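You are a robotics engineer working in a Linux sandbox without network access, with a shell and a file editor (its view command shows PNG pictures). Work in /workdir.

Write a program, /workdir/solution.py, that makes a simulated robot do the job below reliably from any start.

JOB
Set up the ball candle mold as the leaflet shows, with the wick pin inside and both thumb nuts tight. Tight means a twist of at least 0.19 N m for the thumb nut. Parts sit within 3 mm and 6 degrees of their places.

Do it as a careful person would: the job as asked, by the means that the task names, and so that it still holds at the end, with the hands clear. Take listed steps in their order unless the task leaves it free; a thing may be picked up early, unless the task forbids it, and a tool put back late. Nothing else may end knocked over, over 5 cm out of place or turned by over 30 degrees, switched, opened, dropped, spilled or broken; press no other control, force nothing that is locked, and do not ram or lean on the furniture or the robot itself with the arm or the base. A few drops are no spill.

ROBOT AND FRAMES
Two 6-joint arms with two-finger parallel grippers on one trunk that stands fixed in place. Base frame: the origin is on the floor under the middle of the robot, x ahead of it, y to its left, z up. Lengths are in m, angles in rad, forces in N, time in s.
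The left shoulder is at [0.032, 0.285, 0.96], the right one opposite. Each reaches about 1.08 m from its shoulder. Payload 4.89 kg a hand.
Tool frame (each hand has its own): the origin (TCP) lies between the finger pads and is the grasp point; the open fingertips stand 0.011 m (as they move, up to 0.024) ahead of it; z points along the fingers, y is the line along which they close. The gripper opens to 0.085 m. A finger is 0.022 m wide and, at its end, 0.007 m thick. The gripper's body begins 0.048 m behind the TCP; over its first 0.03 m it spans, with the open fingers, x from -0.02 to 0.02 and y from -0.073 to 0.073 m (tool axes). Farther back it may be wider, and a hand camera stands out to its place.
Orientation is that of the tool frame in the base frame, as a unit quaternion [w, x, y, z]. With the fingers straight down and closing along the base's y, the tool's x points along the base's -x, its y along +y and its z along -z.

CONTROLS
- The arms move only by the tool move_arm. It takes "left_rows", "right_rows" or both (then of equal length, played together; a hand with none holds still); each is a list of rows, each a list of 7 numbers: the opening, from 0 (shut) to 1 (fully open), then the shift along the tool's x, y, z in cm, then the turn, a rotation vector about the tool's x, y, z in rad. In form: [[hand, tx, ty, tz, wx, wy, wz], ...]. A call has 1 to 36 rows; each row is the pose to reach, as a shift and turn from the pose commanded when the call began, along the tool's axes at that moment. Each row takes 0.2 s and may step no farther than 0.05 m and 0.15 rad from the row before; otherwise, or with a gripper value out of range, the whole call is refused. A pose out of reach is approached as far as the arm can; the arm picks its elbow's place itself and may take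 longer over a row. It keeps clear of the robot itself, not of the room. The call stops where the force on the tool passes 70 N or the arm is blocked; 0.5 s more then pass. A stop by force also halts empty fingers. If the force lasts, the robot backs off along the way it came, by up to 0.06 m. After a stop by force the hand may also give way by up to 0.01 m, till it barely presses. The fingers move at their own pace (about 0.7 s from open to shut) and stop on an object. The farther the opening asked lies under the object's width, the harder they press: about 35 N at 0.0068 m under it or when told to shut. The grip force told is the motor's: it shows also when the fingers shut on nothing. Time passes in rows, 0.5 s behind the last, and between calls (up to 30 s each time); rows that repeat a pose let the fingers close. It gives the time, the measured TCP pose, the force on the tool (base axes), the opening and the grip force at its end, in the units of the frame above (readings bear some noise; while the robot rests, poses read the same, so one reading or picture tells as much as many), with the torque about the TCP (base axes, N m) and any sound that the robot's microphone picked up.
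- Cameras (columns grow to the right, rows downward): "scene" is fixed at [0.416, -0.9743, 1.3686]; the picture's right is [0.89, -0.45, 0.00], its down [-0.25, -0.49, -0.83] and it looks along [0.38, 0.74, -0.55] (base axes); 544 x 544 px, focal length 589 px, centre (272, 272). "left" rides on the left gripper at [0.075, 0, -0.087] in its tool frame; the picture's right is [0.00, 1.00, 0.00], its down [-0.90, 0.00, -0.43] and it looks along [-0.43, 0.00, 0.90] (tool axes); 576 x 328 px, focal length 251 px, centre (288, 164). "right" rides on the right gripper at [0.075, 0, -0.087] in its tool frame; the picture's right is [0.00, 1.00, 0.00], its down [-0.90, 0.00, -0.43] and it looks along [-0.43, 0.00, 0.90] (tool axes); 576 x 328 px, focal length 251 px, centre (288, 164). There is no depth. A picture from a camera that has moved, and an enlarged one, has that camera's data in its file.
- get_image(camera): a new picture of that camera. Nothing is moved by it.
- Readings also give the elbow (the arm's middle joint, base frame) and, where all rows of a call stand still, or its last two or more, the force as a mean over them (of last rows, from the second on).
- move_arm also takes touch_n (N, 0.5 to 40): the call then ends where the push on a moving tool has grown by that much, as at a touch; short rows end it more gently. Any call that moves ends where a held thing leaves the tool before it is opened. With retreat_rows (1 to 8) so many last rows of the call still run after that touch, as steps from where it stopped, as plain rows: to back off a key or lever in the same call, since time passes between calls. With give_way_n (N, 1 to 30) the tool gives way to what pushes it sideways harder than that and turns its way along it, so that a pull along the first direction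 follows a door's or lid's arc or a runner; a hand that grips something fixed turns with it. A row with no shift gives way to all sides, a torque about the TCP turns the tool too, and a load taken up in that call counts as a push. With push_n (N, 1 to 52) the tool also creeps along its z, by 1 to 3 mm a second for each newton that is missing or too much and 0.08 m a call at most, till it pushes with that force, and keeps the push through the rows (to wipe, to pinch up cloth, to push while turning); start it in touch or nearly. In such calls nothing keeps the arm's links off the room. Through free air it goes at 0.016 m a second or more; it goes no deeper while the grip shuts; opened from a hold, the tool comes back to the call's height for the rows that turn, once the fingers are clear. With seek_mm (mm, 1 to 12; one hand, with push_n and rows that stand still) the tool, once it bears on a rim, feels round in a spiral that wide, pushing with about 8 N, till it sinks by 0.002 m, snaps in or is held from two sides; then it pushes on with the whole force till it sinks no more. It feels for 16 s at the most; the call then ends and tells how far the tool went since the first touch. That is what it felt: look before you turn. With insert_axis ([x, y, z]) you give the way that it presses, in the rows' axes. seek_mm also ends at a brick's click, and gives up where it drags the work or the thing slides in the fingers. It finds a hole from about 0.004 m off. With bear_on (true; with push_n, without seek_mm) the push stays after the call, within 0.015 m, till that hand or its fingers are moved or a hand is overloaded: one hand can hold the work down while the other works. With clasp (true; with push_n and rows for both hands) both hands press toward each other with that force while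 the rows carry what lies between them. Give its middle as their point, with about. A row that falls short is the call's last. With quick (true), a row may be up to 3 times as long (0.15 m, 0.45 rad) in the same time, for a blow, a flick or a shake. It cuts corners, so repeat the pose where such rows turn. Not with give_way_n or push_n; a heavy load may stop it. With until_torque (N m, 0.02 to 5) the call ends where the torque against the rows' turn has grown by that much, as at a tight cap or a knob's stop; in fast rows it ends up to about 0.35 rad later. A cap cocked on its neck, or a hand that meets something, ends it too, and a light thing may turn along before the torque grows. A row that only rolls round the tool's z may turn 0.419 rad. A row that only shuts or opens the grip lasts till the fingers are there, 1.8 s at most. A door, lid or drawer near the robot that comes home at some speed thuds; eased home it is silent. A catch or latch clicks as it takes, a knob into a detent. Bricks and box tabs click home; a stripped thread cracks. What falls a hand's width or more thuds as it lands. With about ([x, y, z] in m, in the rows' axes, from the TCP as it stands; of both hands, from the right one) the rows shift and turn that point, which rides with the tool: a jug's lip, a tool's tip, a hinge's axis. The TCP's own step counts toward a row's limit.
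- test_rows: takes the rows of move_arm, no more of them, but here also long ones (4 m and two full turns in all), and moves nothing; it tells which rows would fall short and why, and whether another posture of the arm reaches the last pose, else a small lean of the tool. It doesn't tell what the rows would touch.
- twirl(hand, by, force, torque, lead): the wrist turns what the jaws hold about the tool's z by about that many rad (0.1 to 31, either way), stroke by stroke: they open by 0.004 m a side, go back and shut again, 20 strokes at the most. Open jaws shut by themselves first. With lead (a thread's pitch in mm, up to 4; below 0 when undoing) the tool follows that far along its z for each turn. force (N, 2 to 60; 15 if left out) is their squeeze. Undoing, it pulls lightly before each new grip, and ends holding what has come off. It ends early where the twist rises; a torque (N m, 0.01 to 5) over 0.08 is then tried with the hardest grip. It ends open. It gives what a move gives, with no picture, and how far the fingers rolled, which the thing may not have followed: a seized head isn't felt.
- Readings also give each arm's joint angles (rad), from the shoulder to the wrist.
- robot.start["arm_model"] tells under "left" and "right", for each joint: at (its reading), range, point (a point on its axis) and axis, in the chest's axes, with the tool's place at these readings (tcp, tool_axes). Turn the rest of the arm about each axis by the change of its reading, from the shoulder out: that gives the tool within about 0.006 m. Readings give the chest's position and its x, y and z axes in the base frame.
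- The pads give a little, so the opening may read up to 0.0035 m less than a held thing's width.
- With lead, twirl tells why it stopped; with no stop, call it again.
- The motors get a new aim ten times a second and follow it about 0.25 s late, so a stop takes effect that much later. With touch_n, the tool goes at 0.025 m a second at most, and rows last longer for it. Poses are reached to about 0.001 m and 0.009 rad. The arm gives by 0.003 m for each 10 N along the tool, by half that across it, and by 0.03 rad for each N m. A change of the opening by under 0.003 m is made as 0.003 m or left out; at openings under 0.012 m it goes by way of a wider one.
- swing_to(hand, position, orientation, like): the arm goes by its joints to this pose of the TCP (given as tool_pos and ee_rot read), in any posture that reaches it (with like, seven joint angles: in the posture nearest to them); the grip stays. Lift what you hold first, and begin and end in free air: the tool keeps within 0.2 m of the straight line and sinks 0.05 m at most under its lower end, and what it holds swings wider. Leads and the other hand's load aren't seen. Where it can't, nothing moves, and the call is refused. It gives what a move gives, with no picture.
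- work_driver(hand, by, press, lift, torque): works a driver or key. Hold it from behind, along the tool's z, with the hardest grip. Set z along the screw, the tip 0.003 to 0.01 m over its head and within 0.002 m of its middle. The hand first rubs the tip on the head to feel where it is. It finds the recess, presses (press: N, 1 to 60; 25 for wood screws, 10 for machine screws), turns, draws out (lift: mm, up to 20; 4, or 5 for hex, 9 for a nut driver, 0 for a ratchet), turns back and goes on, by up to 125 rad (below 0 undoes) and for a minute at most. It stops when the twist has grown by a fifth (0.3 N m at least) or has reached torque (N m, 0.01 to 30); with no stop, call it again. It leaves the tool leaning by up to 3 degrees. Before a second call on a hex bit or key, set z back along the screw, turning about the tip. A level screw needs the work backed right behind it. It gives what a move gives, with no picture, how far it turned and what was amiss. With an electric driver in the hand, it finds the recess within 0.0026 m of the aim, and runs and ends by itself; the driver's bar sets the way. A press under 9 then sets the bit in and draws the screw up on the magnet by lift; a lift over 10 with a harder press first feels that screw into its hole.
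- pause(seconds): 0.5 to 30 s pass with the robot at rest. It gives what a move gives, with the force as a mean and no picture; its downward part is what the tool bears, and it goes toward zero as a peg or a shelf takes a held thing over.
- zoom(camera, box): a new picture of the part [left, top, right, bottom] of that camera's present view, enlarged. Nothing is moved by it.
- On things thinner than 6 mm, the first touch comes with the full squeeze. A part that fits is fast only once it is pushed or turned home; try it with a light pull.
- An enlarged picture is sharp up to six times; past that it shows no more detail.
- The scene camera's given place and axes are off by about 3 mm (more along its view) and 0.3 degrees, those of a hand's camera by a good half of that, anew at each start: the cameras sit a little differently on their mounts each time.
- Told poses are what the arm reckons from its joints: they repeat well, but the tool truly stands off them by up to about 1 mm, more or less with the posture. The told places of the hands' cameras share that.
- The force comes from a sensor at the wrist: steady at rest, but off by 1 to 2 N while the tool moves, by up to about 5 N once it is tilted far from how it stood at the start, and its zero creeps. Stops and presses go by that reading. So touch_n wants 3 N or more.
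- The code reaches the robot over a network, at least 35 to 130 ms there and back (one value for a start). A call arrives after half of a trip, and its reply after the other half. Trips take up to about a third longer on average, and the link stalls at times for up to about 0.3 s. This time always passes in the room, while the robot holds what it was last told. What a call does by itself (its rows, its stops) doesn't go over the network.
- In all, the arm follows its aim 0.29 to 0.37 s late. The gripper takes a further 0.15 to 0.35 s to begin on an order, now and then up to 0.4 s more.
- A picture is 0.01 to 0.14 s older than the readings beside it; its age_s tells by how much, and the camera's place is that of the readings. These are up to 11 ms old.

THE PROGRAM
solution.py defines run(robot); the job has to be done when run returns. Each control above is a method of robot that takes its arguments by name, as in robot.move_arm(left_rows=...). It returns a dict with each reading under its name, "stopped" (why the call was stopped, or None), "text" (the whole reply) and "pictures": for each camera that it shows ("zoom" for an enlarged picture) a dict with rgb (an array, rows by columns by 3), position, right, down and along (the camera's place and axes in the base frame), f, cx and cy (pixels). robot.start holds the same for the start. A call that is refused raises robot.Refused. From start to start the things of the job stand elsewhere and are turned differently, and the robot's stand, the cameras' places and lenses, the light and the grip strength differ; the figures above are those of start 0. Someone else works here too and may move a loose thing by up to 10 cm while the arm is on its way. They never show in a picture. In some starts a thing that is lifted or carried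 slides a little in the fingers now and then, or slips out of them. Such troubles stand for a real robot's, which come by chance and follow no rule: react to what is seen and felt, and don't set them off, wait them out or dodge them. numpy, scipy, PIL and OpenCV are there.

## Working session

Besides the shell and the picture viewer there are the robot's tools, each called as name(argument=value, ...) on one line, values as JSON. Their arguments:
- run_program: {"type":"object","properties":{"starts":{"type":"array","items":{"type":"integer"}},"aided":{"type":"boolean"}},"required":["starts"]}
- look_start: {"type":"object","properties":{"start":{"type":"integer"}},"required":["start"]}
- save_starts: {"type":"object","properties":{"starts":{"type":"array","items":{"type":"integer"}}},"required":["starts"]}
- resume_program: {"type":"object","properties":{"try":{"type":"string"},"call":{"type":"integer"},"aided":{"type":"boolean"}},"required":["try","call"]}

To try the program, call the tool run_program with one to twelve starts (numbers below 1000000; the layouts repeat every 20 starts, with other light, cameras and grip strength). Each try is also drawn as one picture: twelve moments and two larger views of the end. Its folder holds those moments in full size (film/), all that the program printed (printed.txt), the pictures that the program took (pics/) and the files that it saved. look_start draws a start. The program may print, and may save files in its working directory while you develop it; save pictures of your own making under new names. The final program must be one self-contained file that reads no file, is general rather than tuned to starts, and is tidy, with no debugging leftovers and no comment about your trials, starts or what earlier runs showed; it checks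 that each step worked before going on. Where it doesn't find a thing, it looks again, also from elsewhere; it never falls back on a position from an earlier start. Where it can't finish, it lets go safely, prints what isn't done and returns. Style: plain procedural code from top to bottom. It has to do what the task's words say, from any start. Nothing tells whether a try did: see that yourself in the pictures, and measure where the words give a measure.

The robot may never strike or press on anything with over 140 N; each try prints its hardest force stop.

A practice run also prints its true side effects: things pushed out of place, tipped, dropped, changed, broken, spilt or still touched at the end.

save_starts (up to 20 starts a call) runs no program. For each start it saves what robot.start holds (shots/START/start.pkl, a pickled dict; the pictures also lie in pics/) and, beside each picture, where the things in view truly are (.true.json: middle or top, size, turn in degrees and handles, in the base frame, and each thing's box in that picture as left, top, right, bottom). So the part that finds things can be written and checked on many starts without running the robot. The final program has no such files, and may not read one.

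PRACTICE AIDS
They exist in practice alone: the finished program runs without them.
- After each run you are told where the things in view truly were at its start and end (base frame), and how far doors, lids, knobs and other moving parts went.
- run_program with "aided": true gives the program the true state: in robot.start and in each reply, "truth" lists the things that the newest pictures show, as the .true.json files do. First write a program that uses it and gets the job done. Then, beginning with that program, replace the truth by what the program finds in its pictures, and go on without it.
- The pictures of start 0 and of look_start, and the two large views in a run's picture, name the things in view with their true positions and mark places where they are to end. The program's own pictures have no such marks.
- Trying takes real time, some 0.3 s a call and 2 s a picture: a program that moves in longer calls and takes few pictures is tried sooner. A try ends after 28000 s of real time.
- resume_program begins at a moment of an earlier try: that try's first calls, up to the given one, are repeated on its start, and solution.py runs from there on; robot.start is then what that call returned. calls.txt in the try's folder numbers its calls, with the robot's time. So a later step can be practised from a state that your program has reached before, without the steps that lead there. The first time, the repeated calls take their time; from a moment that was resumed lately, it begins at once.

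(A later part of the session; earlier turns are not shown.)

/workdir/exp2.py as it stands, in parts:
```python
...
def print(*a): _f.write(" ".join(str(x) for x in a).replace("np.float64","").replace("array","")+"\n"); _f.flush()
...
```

run_program(starts=[2,3,4,5,6,7,8,9,10,12,13,14], aided=true)

```text
start 2: the program ran to its end; ended at 240 s after 171 calls; force stops 0; side effects: none; picture: runs/010_start2/film.png
truly, at the start (base frame, m): mold stand middle [0.852, -0.015, 0.771], turned -97.0 degrees; lower mold half middle [0.784, 0.157, 0.757], turned -86.0 degrees; wick pin middle [0.885, -0.157, 0.799], turned -90.0 degrees; red gasket middle [0.877, -0.235, 0.755], turned 0.0 degrees; domed mold half middle [0.911, 0.159, 0.761], turned -100.0 degrees; yellow pouring cup middle [0.937, -0.157, 0.762], turned -90.0 degrees; thumb nut middle [0.844, -0.157, 0.758], turned -90.0 degrees; thumb nut middle [0.802, -0.157, 0.758], turned -90.0 degrees; wick bar middle [0.628, 0.314, 0.746], turned 0.0 degrees; wick bar middle [0.628, 0.361, 0.746], turned 0.0 degrees; wick bar middle [0.628, 0.408, 0.746], turned 0.0 degrees; parts board middle [0.877, -0.206, 0.748], turned -90.0 degrees; wick bar middle [0.628, 0.455, 0.746], turned 0.0 degrees; leaflet middle [0.844, -0.516, 0.873], turned -89.0 degrees
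truly, at the end (base frame, m): mold stand middle [0.839, -0.016, 0.771], turned -88.0 degrees; lower mold half middle [0.839, -0.015, 0.771], turned -88.0 degrees; wick pin middle [0.839, -0.015, 0.811], turned -91.0 degrees; red gasket middle [0.839, -0.016, 0.79], turned 93.0 degrees; domed mold half middle [0.839, -0.016, 0.812], turned -87.0 degrees; yellow pouring cup middle [0.839, -0.016, 0.843], turned -84.0 degrees; thumb nut middle [0.837, 0.039, 0.814], turned 149.0 degrees; thumb nut middle [0.841, -0.071, 0.814], turned 145.0 degrees; wick bar middle [0.628, 0.314, 0.746], turned 0.0 degrees; parts board middle [0.876, -0.229, 0.748], turned -86.0 degrees; wick bar middle [0.628, 0.361, 0.746], turned 0.0 degrees; wick bar middle [0.628, 0.408, 0.746], turned 0.0 degrees; wick bar middle [0.628, 0.455, 0.746], turned 0.0 degrees

start 3: the program ran to its end; ended at 228 s after 178 calls; force stops 0; side effects: none; picture: runs/010_start3/film.png
truly, at the start (base frame, m): mold stand middle [0.817, -0.045, 0.771], turned -92.0 degrees; lower mold half middle [0.787, 0.133, 0.757], turned -102.0 degrees; wick pin middle [0.821, -0.174, 0.799], turned -89.0 degrees; red gasket middle [0.814, -0.252, 0.755], turned 1.0 degrees; domed mold half middle [0.939, 0.136, 0.761], turned -90.0 degrees; yellow pouring cup middle [0.873, -0.173, 0.762], turned -89.0 degrees; thumb nut middle [0.78, -0.174, 0.758], turned -89.0 degrees; thumb nut middle [0.738, -0.175, 0.758], turned -89.0 degrees; wick bar middle [0.628, 0.314, 0.746], turned 0.0 degrees; wick bar middle [0.628, 0.361, 0.746], turned 0.0 degrees; wick bar middle [0.628, 0.408, 0.746], turned 0.0 degrees; wick bar middle [0.628, 0.455, 0.746], turned 0.0 degrees
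truly, at the end (base frame, m): mold stand middle [0.817, -0.045, 0.771], turned -92.0 degrees; lower mold half middle [0.817, -0.044, 0.771], turned -91.0 degrees; wick pin middle [0.817, -0.044, 0.811], turned -90.0 degrees; red gasket middle [0.817, -0.045, 0.79], turned 89.0 degrees; domed mold half middle [0.817, -0.044, 0.812], turned -92.0 degrees; yellow pouring cup middle [0.817, -0.044, 0.843], turned -89.0 degrees; thumb nut middle [0.818, 0.01, 0.814], turned 145.0 degrees; thumb nut middle [0.815, -0.1, 0.814], turned 147.0 degrees; parts board middle [0.814, -0.222, 0.748], turned -89.0 degrees; wick bar middle [0.628, 0.314, 0.746], turned 0.0 degrees; wick bar middle [0.628, 0.361, 0.746], turned 0.0 degrees; wick bar middle [0.628, 0.408, 0.746], turned 0.0 degrees

start 4: the program ran to its end; ended at 266 s after 192 calls; force stops 0; side effects: none; picture: runs/010_start4/film.png
truly, at the start (base frame, m): mold stand middle [0.874, -0.036, 0.771], turned -74.0 degrees; lower mold half middle [0.784, 0.161, 0.757], turned -84.0 degrees; wick pin middle [0.86, -0.165, 0.799], turned -90.0 degrees; red gasket middle [0.852, -0.243, 0.755], turned 0.0 degrees; domed mold half middle [0.889, 0.15, 0.761], turned -89.0 degrees; yellow pouring cup middle [0.912, -0.165, 0.762], turned -90.0 degrees; thumb nut middle [0.819, -0.165, 0.758], turned -90.0 degrees; thumb nut middle [0.777, -0.165, 0.758], turned -90.0 degrees; wick bar middle [0.628, 0.314, 0.746], turned 0.0 degrees; wick bar middle [0.628, 0.361, 0.746], turned 0.0 degrees; wick bar middle [0.628, 0.408, 0.746], turned 0.0 degrees; wick bar middle [0.628, 0.455, 0.746], turned 0.0 degrees; leaflet middle [0.852, -0.525, 0.873], turned -85.0 degrees; parts board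 middle [0.852, -0.213, 0.748], turned -90.0 degrees
truly, at the end (base frame, m): mold stand middle [0.868, -0.035, 0.771], turned -71.0 degrees; lower mold half middle [0.868, -0.035, 0.771], turned -71.0 degrees; wick pin middle [0.866, -0.034, 0.812], turned -93.0 degrees; red gasket middle [0.868, -0.035, 0.79], turned 109.0 degrees; domed mold half middle [0.861, -0.036, 0.818], turned -76.0 degrees; yellow pouring cup middle [0.873, -0.032, 0.857], turned -95.0 degrees; thumb nut middle [0.85, 0.017, 0.814], turned 144.0 degrees; thumb nut middle [0.745, -0.105, 0.752], turned 99.0 degrees; parts board middle [0.852, -0.213, 0.748], turned -90.0 degrees; wick bar middle [0.628, 0.314, 0.746], turned 0.0 degrees; wick bar middle [0.628, 0.361, 0.746], turned 0.0 degrees; wick bar middle [0.628, 0.408, 0.746], turned 0.0 degrees; wick bar middle [0.628, 0.455, 0.746], turned 0.0 degrees

start 5: the program ran to its end; ended at 213 s after 160 calls; force stops 0; side effects: none; picture: runs/010_start5/film.png
truly, at the start (base frame, m): mold stand middle [0.826, -0.029, 0.771], turned -89.0 degrees; lower mold half middle [0.786, 0.157, 0.757], turned -84.0 degrees; wick pin middle [0.852, -0.153, 0.799], turned -86.0 degrees; red gasket middle [0.849, -0.232, 0.755], turned 4.0 degrees; domed mold half middle [0.937, 0.112, 0.761], turned -92.0 degrees; yellow pouring cup middle [0.904, -0.15, 0.762], turned -86.0 degrees; thumb nut middle [0.811, -0.156, 0.758], turned -86.0 degrees; thumb nut middle [0.769, -0.159, 0.758], turned -86.0 degrees; wick bar middle [0.628, 0.314, 0.746], turned 0.0 degrees; wick bar middle [0.628, 0.361, 0.746], turned 0.0 degrees; wick bar middle [0.628, 0.408, 0.746], turned 0.0 degrees; parts board middle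 [0.847, -0.202, 0.748], turned -86.0 degrees; wick bar middle [0.628, 0.455, 0.746], turned 0.0 degrees; leaflet middle [0.851, -0.524, 0.873], turned -84.0 degrees; red wick stopper middle [0.683, 0.525, 0.746], turned -90.0 degrees
truly, at the end (base frame, m): mold stand middle [0.826, -0.029, 0.771], turned -89.0 degrees; lower mold half middle [0.826, -0.03, 0.771], turned -89.0 degrees; wick pin middle [0.826, -0.03, 0.811], turned -87.0 degrees; red gasket middle [0.826, -0.03, 0.79], turned 92.0 degrees; domed mold half middle [0.826, -0.029, 0.812], turned -88.0 degrees; yellow pouring cup middle [0.826, -0.03, 0.843], turned -87.0 degrees; thumb nut middle [0.825, 0.026, 0.814], turned 148.0 degrees; thumb nut middle [0.828, -0.084, 0.814], turned 161.0 degrees; parts board middle [0.847, -0.202, 0.748], turned -86.0 degrees; wick bar middle [0.628, 0.314, 0.746], turned 0.0 degrees; wick bar middle [0.628, 0.361, 0.746], turned 0.0 degrees; wick bar middle [0.628, 0.408, 0.746], turned 0.0 degrees; wick bar middle [0.628, 0.455, 0.746], turned 0.0 degrees

start 6: the program ran to its end; ended at 225 s after 173 calls; force stops 0; side effects: none; picture: runs/010_start6/film.png
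truly, at the start (base frame, m): mold stand middle [0.805, -0.041, 0.771], turned -87.0 degrees; lower mold half middle [0.783, 0.124, 0.757], turned -100.0 degrees; wick pin middle [0.835, -0.16, 0.799], turned -90.0 degrees; red gasket middle [0.827, -0.238, 0.755], turned 0.0 degrees; domed mold half middle [0.912, 0.148, 0.761], turned -87.0 degrees; yellow pouring cup middle [0.887, -0.16, 0.762], turned -90.0 degrees; thumb nut middle [0.794, -0.16, 0.758], turned -90.0 degrees; thumb nut middle [0.752, -0.159, 0.758], turned -90.0 degrees; wick bar middle [0.628, 0.314, 0.746], turned 0.0 degrees; wick bar middle [0.628, 0.361, 0.746], turned 0.0 degrees; wick bar middle [0.628, 0.408, 0.746], turned 0.0 degrees; wick bar middle [0.628, 0.455, 0.746], turned 0.0 degrees; red wick stopper middle [0.683, 0.525, 0.746], turned -90.0 degrees; red wick stopper middle [0.733, 0.525, 0.746], turned -90.0 degrees; parts board middle [0.827, -0.208, 0.748], turned -90.0 degrees
truly, at the end (base frame, m): mold stand middle [0.805, -0.041, 0.771], turned -87.0 degrees; lower mold half middle [0.805, -0.04, 0.771], turned -88.0 degrees; wick pin middle [0.921, -0.114, 0.744], turned -102.0 degrees; red gasket middle [0.804, -0.041, 0.79], turned 93.0 degrees; domed mold half middle [0.805, -0.041, 0.812], turned -88.0 degrees; yellow pouring cup middle [0.887, -0.16, 0.762], turned -90.0 degrees; thumb nut middle [0.794, -0.159, 0.758], turned -90.0 degrees; thumb nut middle [0.808, -0.096, 0.814], turned 142.0 degrees; parts board middle [0.827, -0.208, 0.748], turned -90.0 degrees

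start 7: the program ran to its end; ended at 248 s after 188 calls; force stops 0; side effects: none; picture: runs/010_start7/film.png
truly, at the start (base frame, m): mold stand middle [0.89, -0.031, 0.771], turned -118.0 degrees; lower mold half middle [0.777, 0.163, 0.757], turned -93.0 degrees; wick pin middle [0.86, -0.165, 0.799], turned -90.0 degrees; red gasket middle [0.852, -0.243, 0.755], turned 0.0 degrees; domed mold half middle [0.909, 0.151, 0.761], turned -108.0 degrees; yellow pouring cup middle [0.912, -0.165, 0.762], turned -90.0 degrees; thumb nut middle [0.819, -0.165, 0.758], turned -90.0 degrees; thumb nut middle [0.777, -0.165, 0.758], turned -90.0 degrees; wick bar middle [0.628, 0.314, 0.746], turned 0.0 degrees; wick bar middle [0.628, 0.361, 0.746], turned 0.0 degrees; wick bar middle [0.628, 0.408, 0.746], turned 0.0 degrees; wick bar middle [0.628, 0.455, 0.746], turned 0.0 degrees; red wick stopper middle [0.683, 0.525, 0.746], turned -90.0 degrees; red wick stopper middle [0.733, 0.525, 0.746], turned -90.0 degrees; parts board middle [0.852, -0.213, 0.748], turned -90.0 degrees; leaflet middle [0.862, -0.519, 0.873], turned -92.0 degrees
truly, at the end (base frame, m): mold stand middle [0.85, -0.035, 0.771], turned -92.0 degrees; lower mold half middle [0.85, -0.034, 0.771], turned -92.0 degrees; wick pin middle [0.85, -0.035, 0.811], turned -91.0 degrees; red gasket middle [0.85, -0.035, 0.79], turned 88.0 degrees; domed mold half middle [0.85, -0.035, 0.812], turned -91.0 degrees; yellow pouring cup middle [0.85, -0.036, 0.843], turned -91.0 degrees; thumb nut middle [0.852, 0.02, 0.814], turned 126.0 degrees; thumb nut middle [0.848, -0.09, 0.814], turned 145.0 degrees; parts board middle [0.852, -0.213, 0.748], turned -90.0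 degrees; wick bar middle [0.628, 0.314, 0.746], turned 0.0 degrees; wick bar middle [0.628, 0.361, 0.746], turned 0.0 degrees; wick bar middle [0.628, 0.408, 0.746], turned 0.0 degrees; wick bar middle [0.628, 0.455, 0.746], turned 0.0 degrees; red wick stopper middle [0.683, 0.525, 0.746], turned -90.0 degrees; red wick stopper middle [0.733, 0.525, 0.746], turned -90.0 degrees

start 8: the program ran to its end; ended at 224 s after 161 calls; force stops 0; side effects: none; picture: runs/010_start8/film.png
truly, at the start (base frame, m): mold stand middle [0.849, -0.015, 0.771], turned -83.0 degrees; lower mold half middle [0.763, 0.16, 0.757], turned -91.0 degrees; wick pin middle [0.844, -0.14, 0.799], turned -89.0 degrees; red gasket middle [0.837, -0.218, 0.755], turned 1.0 degrees; domed mold half middle [0.913, 0.158, 0.761], turned -90.0 degrees; yellow pouring cup middle [0.896, -0.14, 0.762], turned -89.0 degrees; thumb nut middle [0.803, -0.14, 0.758], turned -89.0 degrees; thumb nut middle [0.761, -0.141, 0.758], turned -89.0 degrees; leaflet middle [0.838, -0.526, 0.873], turned -90.0 degrees; parts board middle [0.837, -0.189, 0.748], turned -89.0 degrees; wick bar middle [0.628, 0.314, 0.746], turned 0.0 degrees; wick bar middle [0.628, 0.361, 0.746], turned 0.0 degrees; wick bar middle [0.628, 0.408, 0.746], turned 0.0 degrees; wick bar middle [0.628, 0.455, 0.746], turned 0.0 degrees
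truly, at the end (base frame, m): mold stand middle [0.845, -0.014, 0.771], turned -81.0 degrees; lower mold half middle [0.845, -0.014, 0.771], turned -81.0 degrees; wick pin middle [0.844, -0.013, 0.811], turned -95.0 degrees; red gasket middle [0.845, -0.014, 0.79], turned 99.0 degrees; domed mold half middle [0.845, -0.014, 0.812], turned -81.0 degrees; yellow pouring cup middle [0.845, -0.014, 0.843], turned -90.0 degrees; thumb nut middle [0.836, 0.04, 0.814], turned 145.0 degrees; thumb nut middle [0.854, -0.068, 0.814], turned 143.0 degrees; parts board middle [0.837, -0.188, 0.748], turned -90.0 degrees; wick bar middle [0.628, 0.314, 0.746], turned 0.0 degrees; wick bar middle [0.628, 0.361, 0.746], turned 0.0 degrees; wick bar middle [0.628, 0.408, 0.746], turned 0.0 degrees; wick bar middle [0.628, 0.455, 0.746], turned 0.0 degrees

start 9: the program ran to its end; ended at 173 s after 128 calls; force stops 0; side effects: none; picture: runs/010_start9/film.png
truly, at the start (base frame, m): mold stand middle [0.843, -0.016, 0.771], turned -88.0 degrees; lower mold half middle [0.77, 0.145, 0.757], turned -81.0 degrees; wick pin middle [0.838, -0.148, 0.799], turned -88.0 degrees; red gasket middle [0.833, -0.226, 0.755], turned 2.0 degrees; domed mold half middle [0.933, 0.161, 0.761], turned -92.0 degrees; yellow pouring cup middle [0.89, -0.146, 0.762], turned -88.0 degrees; thumb nut middle [0.797, -0.149, 0.758], turned -88.0 degrees; thumb nut middle [0.755, -0.151, 0.758], turned -88.0 degrees; wick bar middle [0.628, 0.314, 0.746], turned 0.0 degrees; wick bar middle [0.628, 0.361, 0.746], turned 0.0 degrees; wick bar middle [0.628, 0.408, 0.746], turned 0.0 degrees; wick bar middle [0.628, 0.455, 0.746], turned 0.0 degrees; red wick stopper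 middle [0.683, 0.525, 0.746], turned -90.0 degrees; red wick stopper middle [0.733, 0.525, 0.746], turned -90.0 degrees; parts board middle [0.832, -0.197, 0.748], turned -88.0 degrees; waxed wick middle [0.698, 0.65, 0.781], turned -90.0 degrees
truly, at the end (base frame, m): mold stand middle [0.84, -0.016, 0.771], turned -87.0 degrees; lower mold half middle [0.84, -0.016, 0.771], turned -87.0 degrees; wick pin middle [0.84, -0.017, 0.811], turned -90.0 degrees; red gasket middle [0.84, -0.016, 0.79], turned 93.0 degrees; domed mold half middle [0.837, -0.018, 0.818], turned -85.0 degrees; yellow pouring cup middle [0.89, -0.146, 0.762], turned -88.0 degrees; thumb nut middle [0.802, -0.109, 0.752], turned -13.0 degrees; thumb nut middle [0.843, -0.071, 0.814], turned 146.0 degrees; parts board middle [0.832, -0.197, 0.748], turned -88.0 degrees; wick bar middle [0.628, 0.314, 0.746], turned 0.0 degrees; wick bar middle [0.628, 0.361, 0.746], turned 0.0 degrees; wick bar middle [0.628, 0.408, 0.746], turned 0.0 degrees; wick bar middle [0.628, 0.455, 0.746], turned 0.0 degrees; leaflet middle [0.837, -0.52, 0.873], turned -87.0 degrees

start 10: the program ran to its end; ended at 227 s after 163 calls; force stops 0; side effects: none; picture: runs/010_start10/film.png
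truly, at the start (base frame, m): mold stand middle [0.892, -0.032, 0.771], turned -96.0 degrees; lower mold half middle [0.76, 0.163, 0.757], turned -92.0 degrees; wick pin middle [0.847, -0.156, 0.799], turned -89.0 degrees; red gasket middle [0.84, -0.234, 0.755], turned 1.0 degrees; domed mold half middle [0.913, 0.152, 0.761], turned -91.0 degrees; yellow pouring cup middle [0.899, -0.155, 0.762], turned -89.0 degrees; thumb nut middle [0.806, -0.157, 0.758], turned -89.0 degrees; thumb nut middle [0.764, -0.157, 0.758], turned -89.0 degrees; leaflet middle [0.843, -0.526, 0.873], turned -83.0 degrees; wick bar middle [0.628, 0.314, 0.746], turned 0.0 degrees; wick bar middle [0.628, 0.361, 0.746], turned 0.0 degrees; wick bar middle [0.628, 0.408, 0.746], turned 0.0 degrees; parts board middle [0.84, -0.204, 0.748], turned -89.0 degrees; wick bar middle [0.628, 0.455, 0.746], turned 0.0 degrees; red wick stopper middle [0.683, 0.525, 0.746], turned -90.0 degrees; red wick stopper middle [0.733, 0.525, 0.746], turned -90.0 degrees
truly, at the end (base frame, m): mold stand middle [0.861, -0.028, 0.771], turned -76.0 degrees; lower mold half middle [0.861, -0.028, 0.771], turned -76.0 degrees; wick pin middle [0.862, -0.027, 0.811], turned -89.0 degrees; red gasket middle [0.861, -0.028, 0.79], turned 104.0 degrees; domed mold half middle [0.868, -0.026, 0.812], turned -84.0 degrees; yellow pouring cup middle [0.861, -0.028, 0.851], turned -89.0 degrees; thumb nut middle [0.847, 0.025, 0.814], turned 152.0 degrees; thumb nut middle [0.874, -0.082, 0.814], turned 150.0 degrees; parts board middle [0.84, -0.204, 0.748], turned -89.0 degrees; wick bar middle [0.628, 0.314, 0.746], turned 0.0 degrees; wick bar middle [0.628, 0.361, 0.746], turned 0.0 degrees; wick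 bar middle [0.628, 0.408, 0.746], turned 0.0 degrees; wick bar middle [0.628, 0.455, 0.746], turned 0.0 degrees

start 12: the program ran to its end; ended at 212 s after 158 calls; force stops 0; side effects: none; picture: runs/010_start12/film.png
truly, at the start (base frame, m): mold stand middle [0.814, -0.019, 0.771], turned -89.0 degrees; lower mold half middle [0.761, 0.157, 0.757], turned -89.0 degrees; wick pin middle [0.837, -0.151, 0.799], turned -97.0 degrees; red gasket middle [0.819, -0.227, 0.755], turned -7.0 degrees; domed mold half middle [0.924, 0.157, 0.761], turned -98.0 degrees; yellow pouring cup middle [0.888, -0.158, 0.762], turned -97.0 degrees; thumb nut middle [0.796, -0.146, 0.758], turned -97.0 degrees; thumb nut middle [0.754, -0.141, 0.758], turned -97.0 degrees; wick bar middle [0.628, 0.314, 0.746], turned 0.0 degrees; wick bar middle [0.628, 0.361, 0.746], turned 0.0 degrees; wick bar middle [0.628, 0.408, 0.746], turned 0.0 degrees; leaflet middle [0.853, -0.531, 0.873], turned -86.0 degrees; wick bar middle [0.628, 0.455, 0.746], turned 0.0 degrees; parts board middle [0.823, -0.198, 0.748], turned -97.0 degrees; red wick stopper middle [0.683, 0.525, 0.746], turned -90.0 degrees; red wick stopper middle [0.733, 0.525, 0.746], turned -90.0 degrees
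truly, at the end (base frame, m): mold stand middle [0.814, -0.019, 0.771], turned -89.0 degrees; lower mold half middle [0.815, -0.019, 0.771], turned -89.0 degrees; wick pin middle [0.814, -0.019, 0.811], turned -97.0 degrees; red gasket middle [0.814, -0.019, 0.79], turned 91.0 degrees; domed mold half middle [0.814, -0.019, 0.812], turned -90.0 degrees; yellow pouring cup middle [0.815, -0.02, 0.843], turned -97.0 degrees; thumb nut middle [0.813, 0.036, 0.814], turned 134.0 degrees; thumb nut middle [0.815, -0.074, 0.814], turned 133.0 degrees; parts board middle [0.823, -0.198, 0.748], turned -97.0 degrees; wick bar middle [0.628, 0.314, 0.746], turned 0.0 degrees; wick bar middle [0.628, 0.361, 0.746], turned 0.0 degrees; wick bar middle [0.628, 0.408, 0.746], turned 0.0 degrees; wick bar middle [0.628, 0.455, 0.746], turned 0.0 degrees

start 13: the program ran to its end; ended at 226 s after 166 calls; force stops 0; side effects: none; picture: runs/010_start13/film.png
truly, at the start (base frame, m): mold stand middle [0.838, -0.026, 0.771], turned -122.0 degrees; lower mold half middle [0.782, 0.152, 0.757], turned -97.0 degrees; wick pin middle [0.875, -0.157, 0.799], turned -91.0 degrees; red gasket middle [0.866, -0.235, 0.755], turned -1.0 degrees; domed mold half middle [0.905, 0.16, 0.761], turned -91.0 degrees; yellow pouring cup middle [0.927, -0.158, 0.762], turned -91.0 degrees; thumb nut middle [0.834, -0.156, 0.758], turned -91.0 degrees; thumb nut middle [0.792, -0.156, 0.758], turned -91.0 degrees; leaflet middle [0.84, -0.522, 0.873], turned -96.0 degrees; wick bar middle [0.628, 0.314, 0.746], turned 0.0 degrees; parts board middle [0.866, -0.205, 0.748], turned -91.0 degrees; wick bar middle [0.628, 0.361, 0.746], turned 0.0 degrees;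 wick bar middle [0.628, 0.408, 0.746], turned 0.0 degrees; wick bar middle [0.628, 0.455, 0.746], turned 0.0 degrees; red wick stopper middle [0.683, 0.525, 0.746], turned -90.0 degrees; red wick stopper middle [0.733, 0.525, 0.746], turned -90.0 degrees
truly, at the end (base frame, m): mold stand middle [0.825, -0.027, 0.771], turned -115.0 degrees; lower mold half middle [0.825, -0.026, 0.771], turned -115.0 degrees; wick pin middle [0.825, -0.027, 0.811], turned -93.0 degrees; red gasket middle [0.825, -0.028, 0.79], turned 65.0 degrees; domed mold half middle [0.825, -0.027, 0.812], turned -115.0 degrees; yellow pouring cup middle [0.824, -0.027, 0.843], turned -97.0 degrees; thumb nut middle [0.848, 0.022, 0.814], turned 126.0 degrees; thumb nut middle [0.802, -0.077, 0.814], turned 143.0 degrees; parts board middle [0.866, -0.206, 0.748], turned -91.0 degrees; wick bar middle [0.628, 0.314, 0.746], turned 0.0 degrees; wick bar middle [0.628, 0.361, 0.746], turned 0.0 degrees; wick bar middle [0.628, 0.408, 0.746], turned 0.0 degrees; wick bar middle [0.628, 0.455, 0.746], turned 0.0 degrees

start 14: the program ran to its end; ended at 110 s after 88 calls; force stops 0; side effects: none; picture: runs/010_start14/film.png
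truly, at the start (base frame, m): mold stand middle [0.824, -0.041, 0.771], turned -90.0 degrees; lower mold half middle [0.802, 0.161, 0.757], turned -95.0 degrees; wick pin middle [0.866, -0.169, 0.799], turned -88.0 degrees; red gasket middle [0.861, -0.247, 0.755], turned 2.0 degrees; domed mold half middle [0.921, 0.135, 0.761], turned -105.0 degrees; yellow pouring cup middle [0.918, -0.166, 0.762], turned -88.0 degrees; thumb nut middle [0.825, -0.17, 0.758], turned -88.0 degrees; thumb nut middle [0.783, -0.172, 0.758], turned -88.0 degrees; leaflet middle [0.871, -0.522, 0.873], turned -91.0 degrees; parts board middle [0.86, -0.217, 0.748], turned -88.0 degrees; wick bar middle [0.628, 0.314, 0.746], turned 0.0 degrees; wick bar middle [0.628, 0.361, 0.746], turned 0.0 degrees; wick bar middle [0.628, 0.408, 0.746], turned 0.0 degrees; wick bar middle [0.628, 0.455, 0.746], turned 0.0 degrees
truly, at the end (base frame, m): mold stand middle [0.824, -0.041, 0.771], turned -90.0 degrees; lower mold half middle [0.824, -0.04, 0.771], turned -90.0 degrees; wick pin middle [0.824, -0.041, 0.811], turned -88.0 degrees; red gasket middle [0.839, -0.171, 0.749], turned 33.0 degrees; domed mold half middle [0.921, 0.135, 0.761], turned -105.0 degrees; yellow pouring cup middle [0.918, -0.166, 0.762], turned -88.0 degrees; thumb nut middle [0.825, -0.17, 0.758], turned -88.0 degrees; thumb nut middle [0.783, -0.172, 0.758], turned -87.0 degrees; parts board middle [0.86, -0.217, 0.748], turned -88.0 degrees; wick bar middle [0.628, 0.314, 0.746], turned 0.0 degrees; wick bar middle [0.628, 0.361, 0.746], turned 0.0 degrees; wick bar middle [0.628, 0.408, 0.746], turned 0.0 degrees; wick bar middle [0.628, 0.455, 0.746], turned 0.0 degrees; red wick stopper middle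 [0.683, 0.525, 0.746], turned -90.0 degrees; leaflet middle [0.871, -0.522, 0.873], turned -91.0 degrees
```

```bash
cd /workdir; python3 - <<'E'
import glob,re
for d in sorted(glob.glob('runs/010_*'),key=lambda s:int(s.split('start')[1])):
    print(d); cur=''
    for l in open(d+'/out.txt'):
        l=l.strip()
        if l.startswith('grip'): cur=l.split()[1]; gf=l.split()[-1]
        if re.search('MOVED|LOST|tipped|!!|unsettled',l): print('   ',cur,re.sub(r"'(name|size)': [^:]*, (?=')",'',l)[:200])
        m=re.match(r'(inhand|pre) err \[(.*)\] (\S+) (\S+)',l)
        if m:
            e=[float(x) for x in m.group(2).split()]
            if max(map(abs,e))>1.9 or abs(float(m.group(3)))>1 and cur not in('wick','thumb','yellow') or float(m.group(4))>1: print('   ',cur,l)
        m=re.match(r'placed (\S+)',l)
        if m and float(m.group(1))>(4 if cur=='red' else 2): print('   ',cur,l[:11])
E
```

```text
runs/010_start2
    thumb MOVED late thumb nut [ 0.844 -0.157  0.745] (([ 0.84 , -0.183,  0.745]), (-1.5009831567151235), 0)
runs/010_start3
    red inhand err [ 0.3 -0.1 -8. ] 0 4
    red pre err [-1.  1. -7.] 0 4
    domed inhand err [-1.1 -0.8 -0.3] 2 0
    domed pre err [-1.  1.  0.] 2 0
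    domed placed 10.9
runs/010_start4
    red !! 67 stopped in row 6 (right hand): the held thing left the tool; the commanded pose is now the measured one
    red inhand err [ -19.1 -208.  -118.8] -110 0
    red LOST red gasket [{'centre': [0.849, -0.243, 0.755], 'yaw': -1.0, 'tilt': 0, 'foot_top_z': [0.754, 0.757]}]
    domed !! 98 stopped in row 7 (left hand): the held thing left the tool; the commanded pose is now the measured one
    domed inhand err [  21.4  187.  -134.5] -25 0
    domed LOST domed mold half [{'centre': [0.889, 0.152, 0.761], 'yaw': -96.0, 'tilt': 0, 'foot_top_z': [0.74, 0.782]}]
    domed inhand err [-0.9 -1.   0.6] -3 0
    domed pre err [ 0. -1.  1.] -2 0
    domed placed 11.3
    thumb placed 5.2 
    yellow placed 13.6
runs/010_start5
    domed inhand err [-0.9  0.2  0.3] 2 0
    domed pre err [0. 0. 0.] 2 0
    domed placed 10.3
runs/010_start6
    wick inhand err [  7.4 -17.7 -38. ] -14 25
    wick !! 46 stopped in row 2 (right hand): the held thing left the tool; the commanded pose is now the measured one
    wick pre err [116. -73. -37.] -12 93
    red pre err [ 0.  0. -2.] 0 0
    domed !! 86 stopped in row 7 (left hand): the held thing left the tool; the commanded pose is now the measured one
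    domed inhand err [ 111.6  189.9 -134.3] -2 0
    domed LOST domed mold half [{'centre': [0.917, 0.149, 0.761], 'yaw': -89.0, 'tilt': 0, 'foot_top_z': [0.74, 0.782]}]
    thumb inhand err [   5.8 -110.1  -68.2] -127 0
    thumb LOST thumb nut [{'centre': [0.794, -0.16, 0.758], 'yaw': -90.0, 'tilt': 0, 'foot_top_z': [0.745, 0.771]}, {'centre': [0.808, -0.096, 0.814], 'yaw': 143.0, 'tilt': 0, 'foot_top_z': [0.801, 0.827]}]
    thumb inhand err [   6.6 -109.7  -69. ] -128 0
    thumb LOST thumb nut [{'centre': [0.794, -0.159, 0.758], 'yaw': -90.0, 'tilt': 0, 'foot_top_z': [0.745, 0.771]}, {'centre': [0.808, -0.096, 0.814], 'yaw': 142.0, 'tilt': 0, 'foot_top_z': [0.801, 0.827]}]
    thumb inhand err [   7.1 -110.3  -68.9] -128 0
    thumb LOST thumb nut [{'centre': [0.794, -0.159, 0.758], 'yaw': -90.0, 'tilt': 0, 'foot_top_z': [0.745, 0.771]}, {'centre': [0.808, -0.096, 0.814], 'yaw': 142.0, 'tilt': 0, 'foot_top_z': [0.801, 0.827]}]
runs/010_start7
     MOVED lower mold half [0.777 0.163 0.74 ] (([0.817, 0.138, 0.739]), (-1.6580627893946132), 2)
     MOVED lower mold half [0.817 0.138 0.739] (([0.833, 0.129, 0.74 ]), (-1.7627825445142729), 0)
    thumb !! 143 stopped in row 7 (right hand): the held thing left the tool; the commanded pose is now the measured one
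    thumb inhand err [  -2.6 -108.9  -68.1] -125 0
    thumb LOST thumb nut [{'centre': [0.82, -0.164, 0.758], 'yaw': -107.0, 'tilt': 0, 'foot_top_z': [0.745, 0.771]}, {'centre': [0.848, -0.09, 0.814], 'yaw': 145.0, 'tilt': 0, 'foot_top_z': [0.801, 0.827]}]
    thumb inhand err [-0.8 -0.3 -2.4] -1 0
    thumb pre err [ 0.1  1.  -3. ] -1 0
runs/010_start8
    domed placed 10.5
runs/010_start9
    wick placed 4.1 
    domed pre err [-1.  0. -5.] 2 0
    domed placed 16.0
    thumb !! 126 stopped in row 4 (right hand): the held thing left the tool; the commanded pose is now the measured one
    thumb inhand err [ 32.9  16.3 -68.7] -126 0
    thumb LOST thumb nut [{'centre': [0.802, -0.109, 0.752], 'yaw': -13.0, 'tilt': 90, 'foot_top_z': [0.735, 0.769]}, {'centre': [0.843, -0.071, 0.814], 'yaw': 146.0, 'tilt': 0, 'foot_top_z': [0.801, 0.827]}]
    thumb thumb nut tipped [ 0.802 -0.109  0.735] 90
runs/010_start10
    lower placed 8.7 
    domed inhand err [ 0.2  1.  -0.2] -3 0
    domed pre err [ 1.  1. -1.] -3 0
    domed placed 11.1
    thumb placed 5.7 
    yellow placed 8.3 
runs/010_start12
    domed inhand err [-0.3  1.3 -0.3] 5 0
    domed pre err [0. 1. 0.] 5 0
    domed placed 11.4
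    thumb placed 4.4 
runs/010_start13
    red inhand err [-0.5 -0.2 -8.5] 0 4
    red pre err [ 0.  0. -8.] 0 5
    red placed 5.1 
runs/010_start14
    red !! 61 stopped in row 8 (right hand): the held thing left the tool; the commanded pose is now the measured one
    red inhand err [  -8.2  -64.6 -130.7] -57 2
    red LOST red gasket [{'centre': [0.839, -0.171, 0.749], 'yaw': 33.0, 'tilt': 2, 'foot_top_z': [0.744, 0.753]}]
    red inhand err [  15.  -130.1 -119.3] -57 2
    red LOST red gasket [{'centre': [0.839, -0.171, 0.749], 'yaw': 33.0, 'tilt': 2, 'foot_top_z': [0.744, 0.753]}]
    red inhand err [  14.2 -130.2 -120.1] -57 2
    red LOST red gasket [{'centre': [0.839, -0.171, 0.749], 'yaw': 33.0, 'tilt': 2, 'foot_top_z': [0.744, 0.753]}]
```

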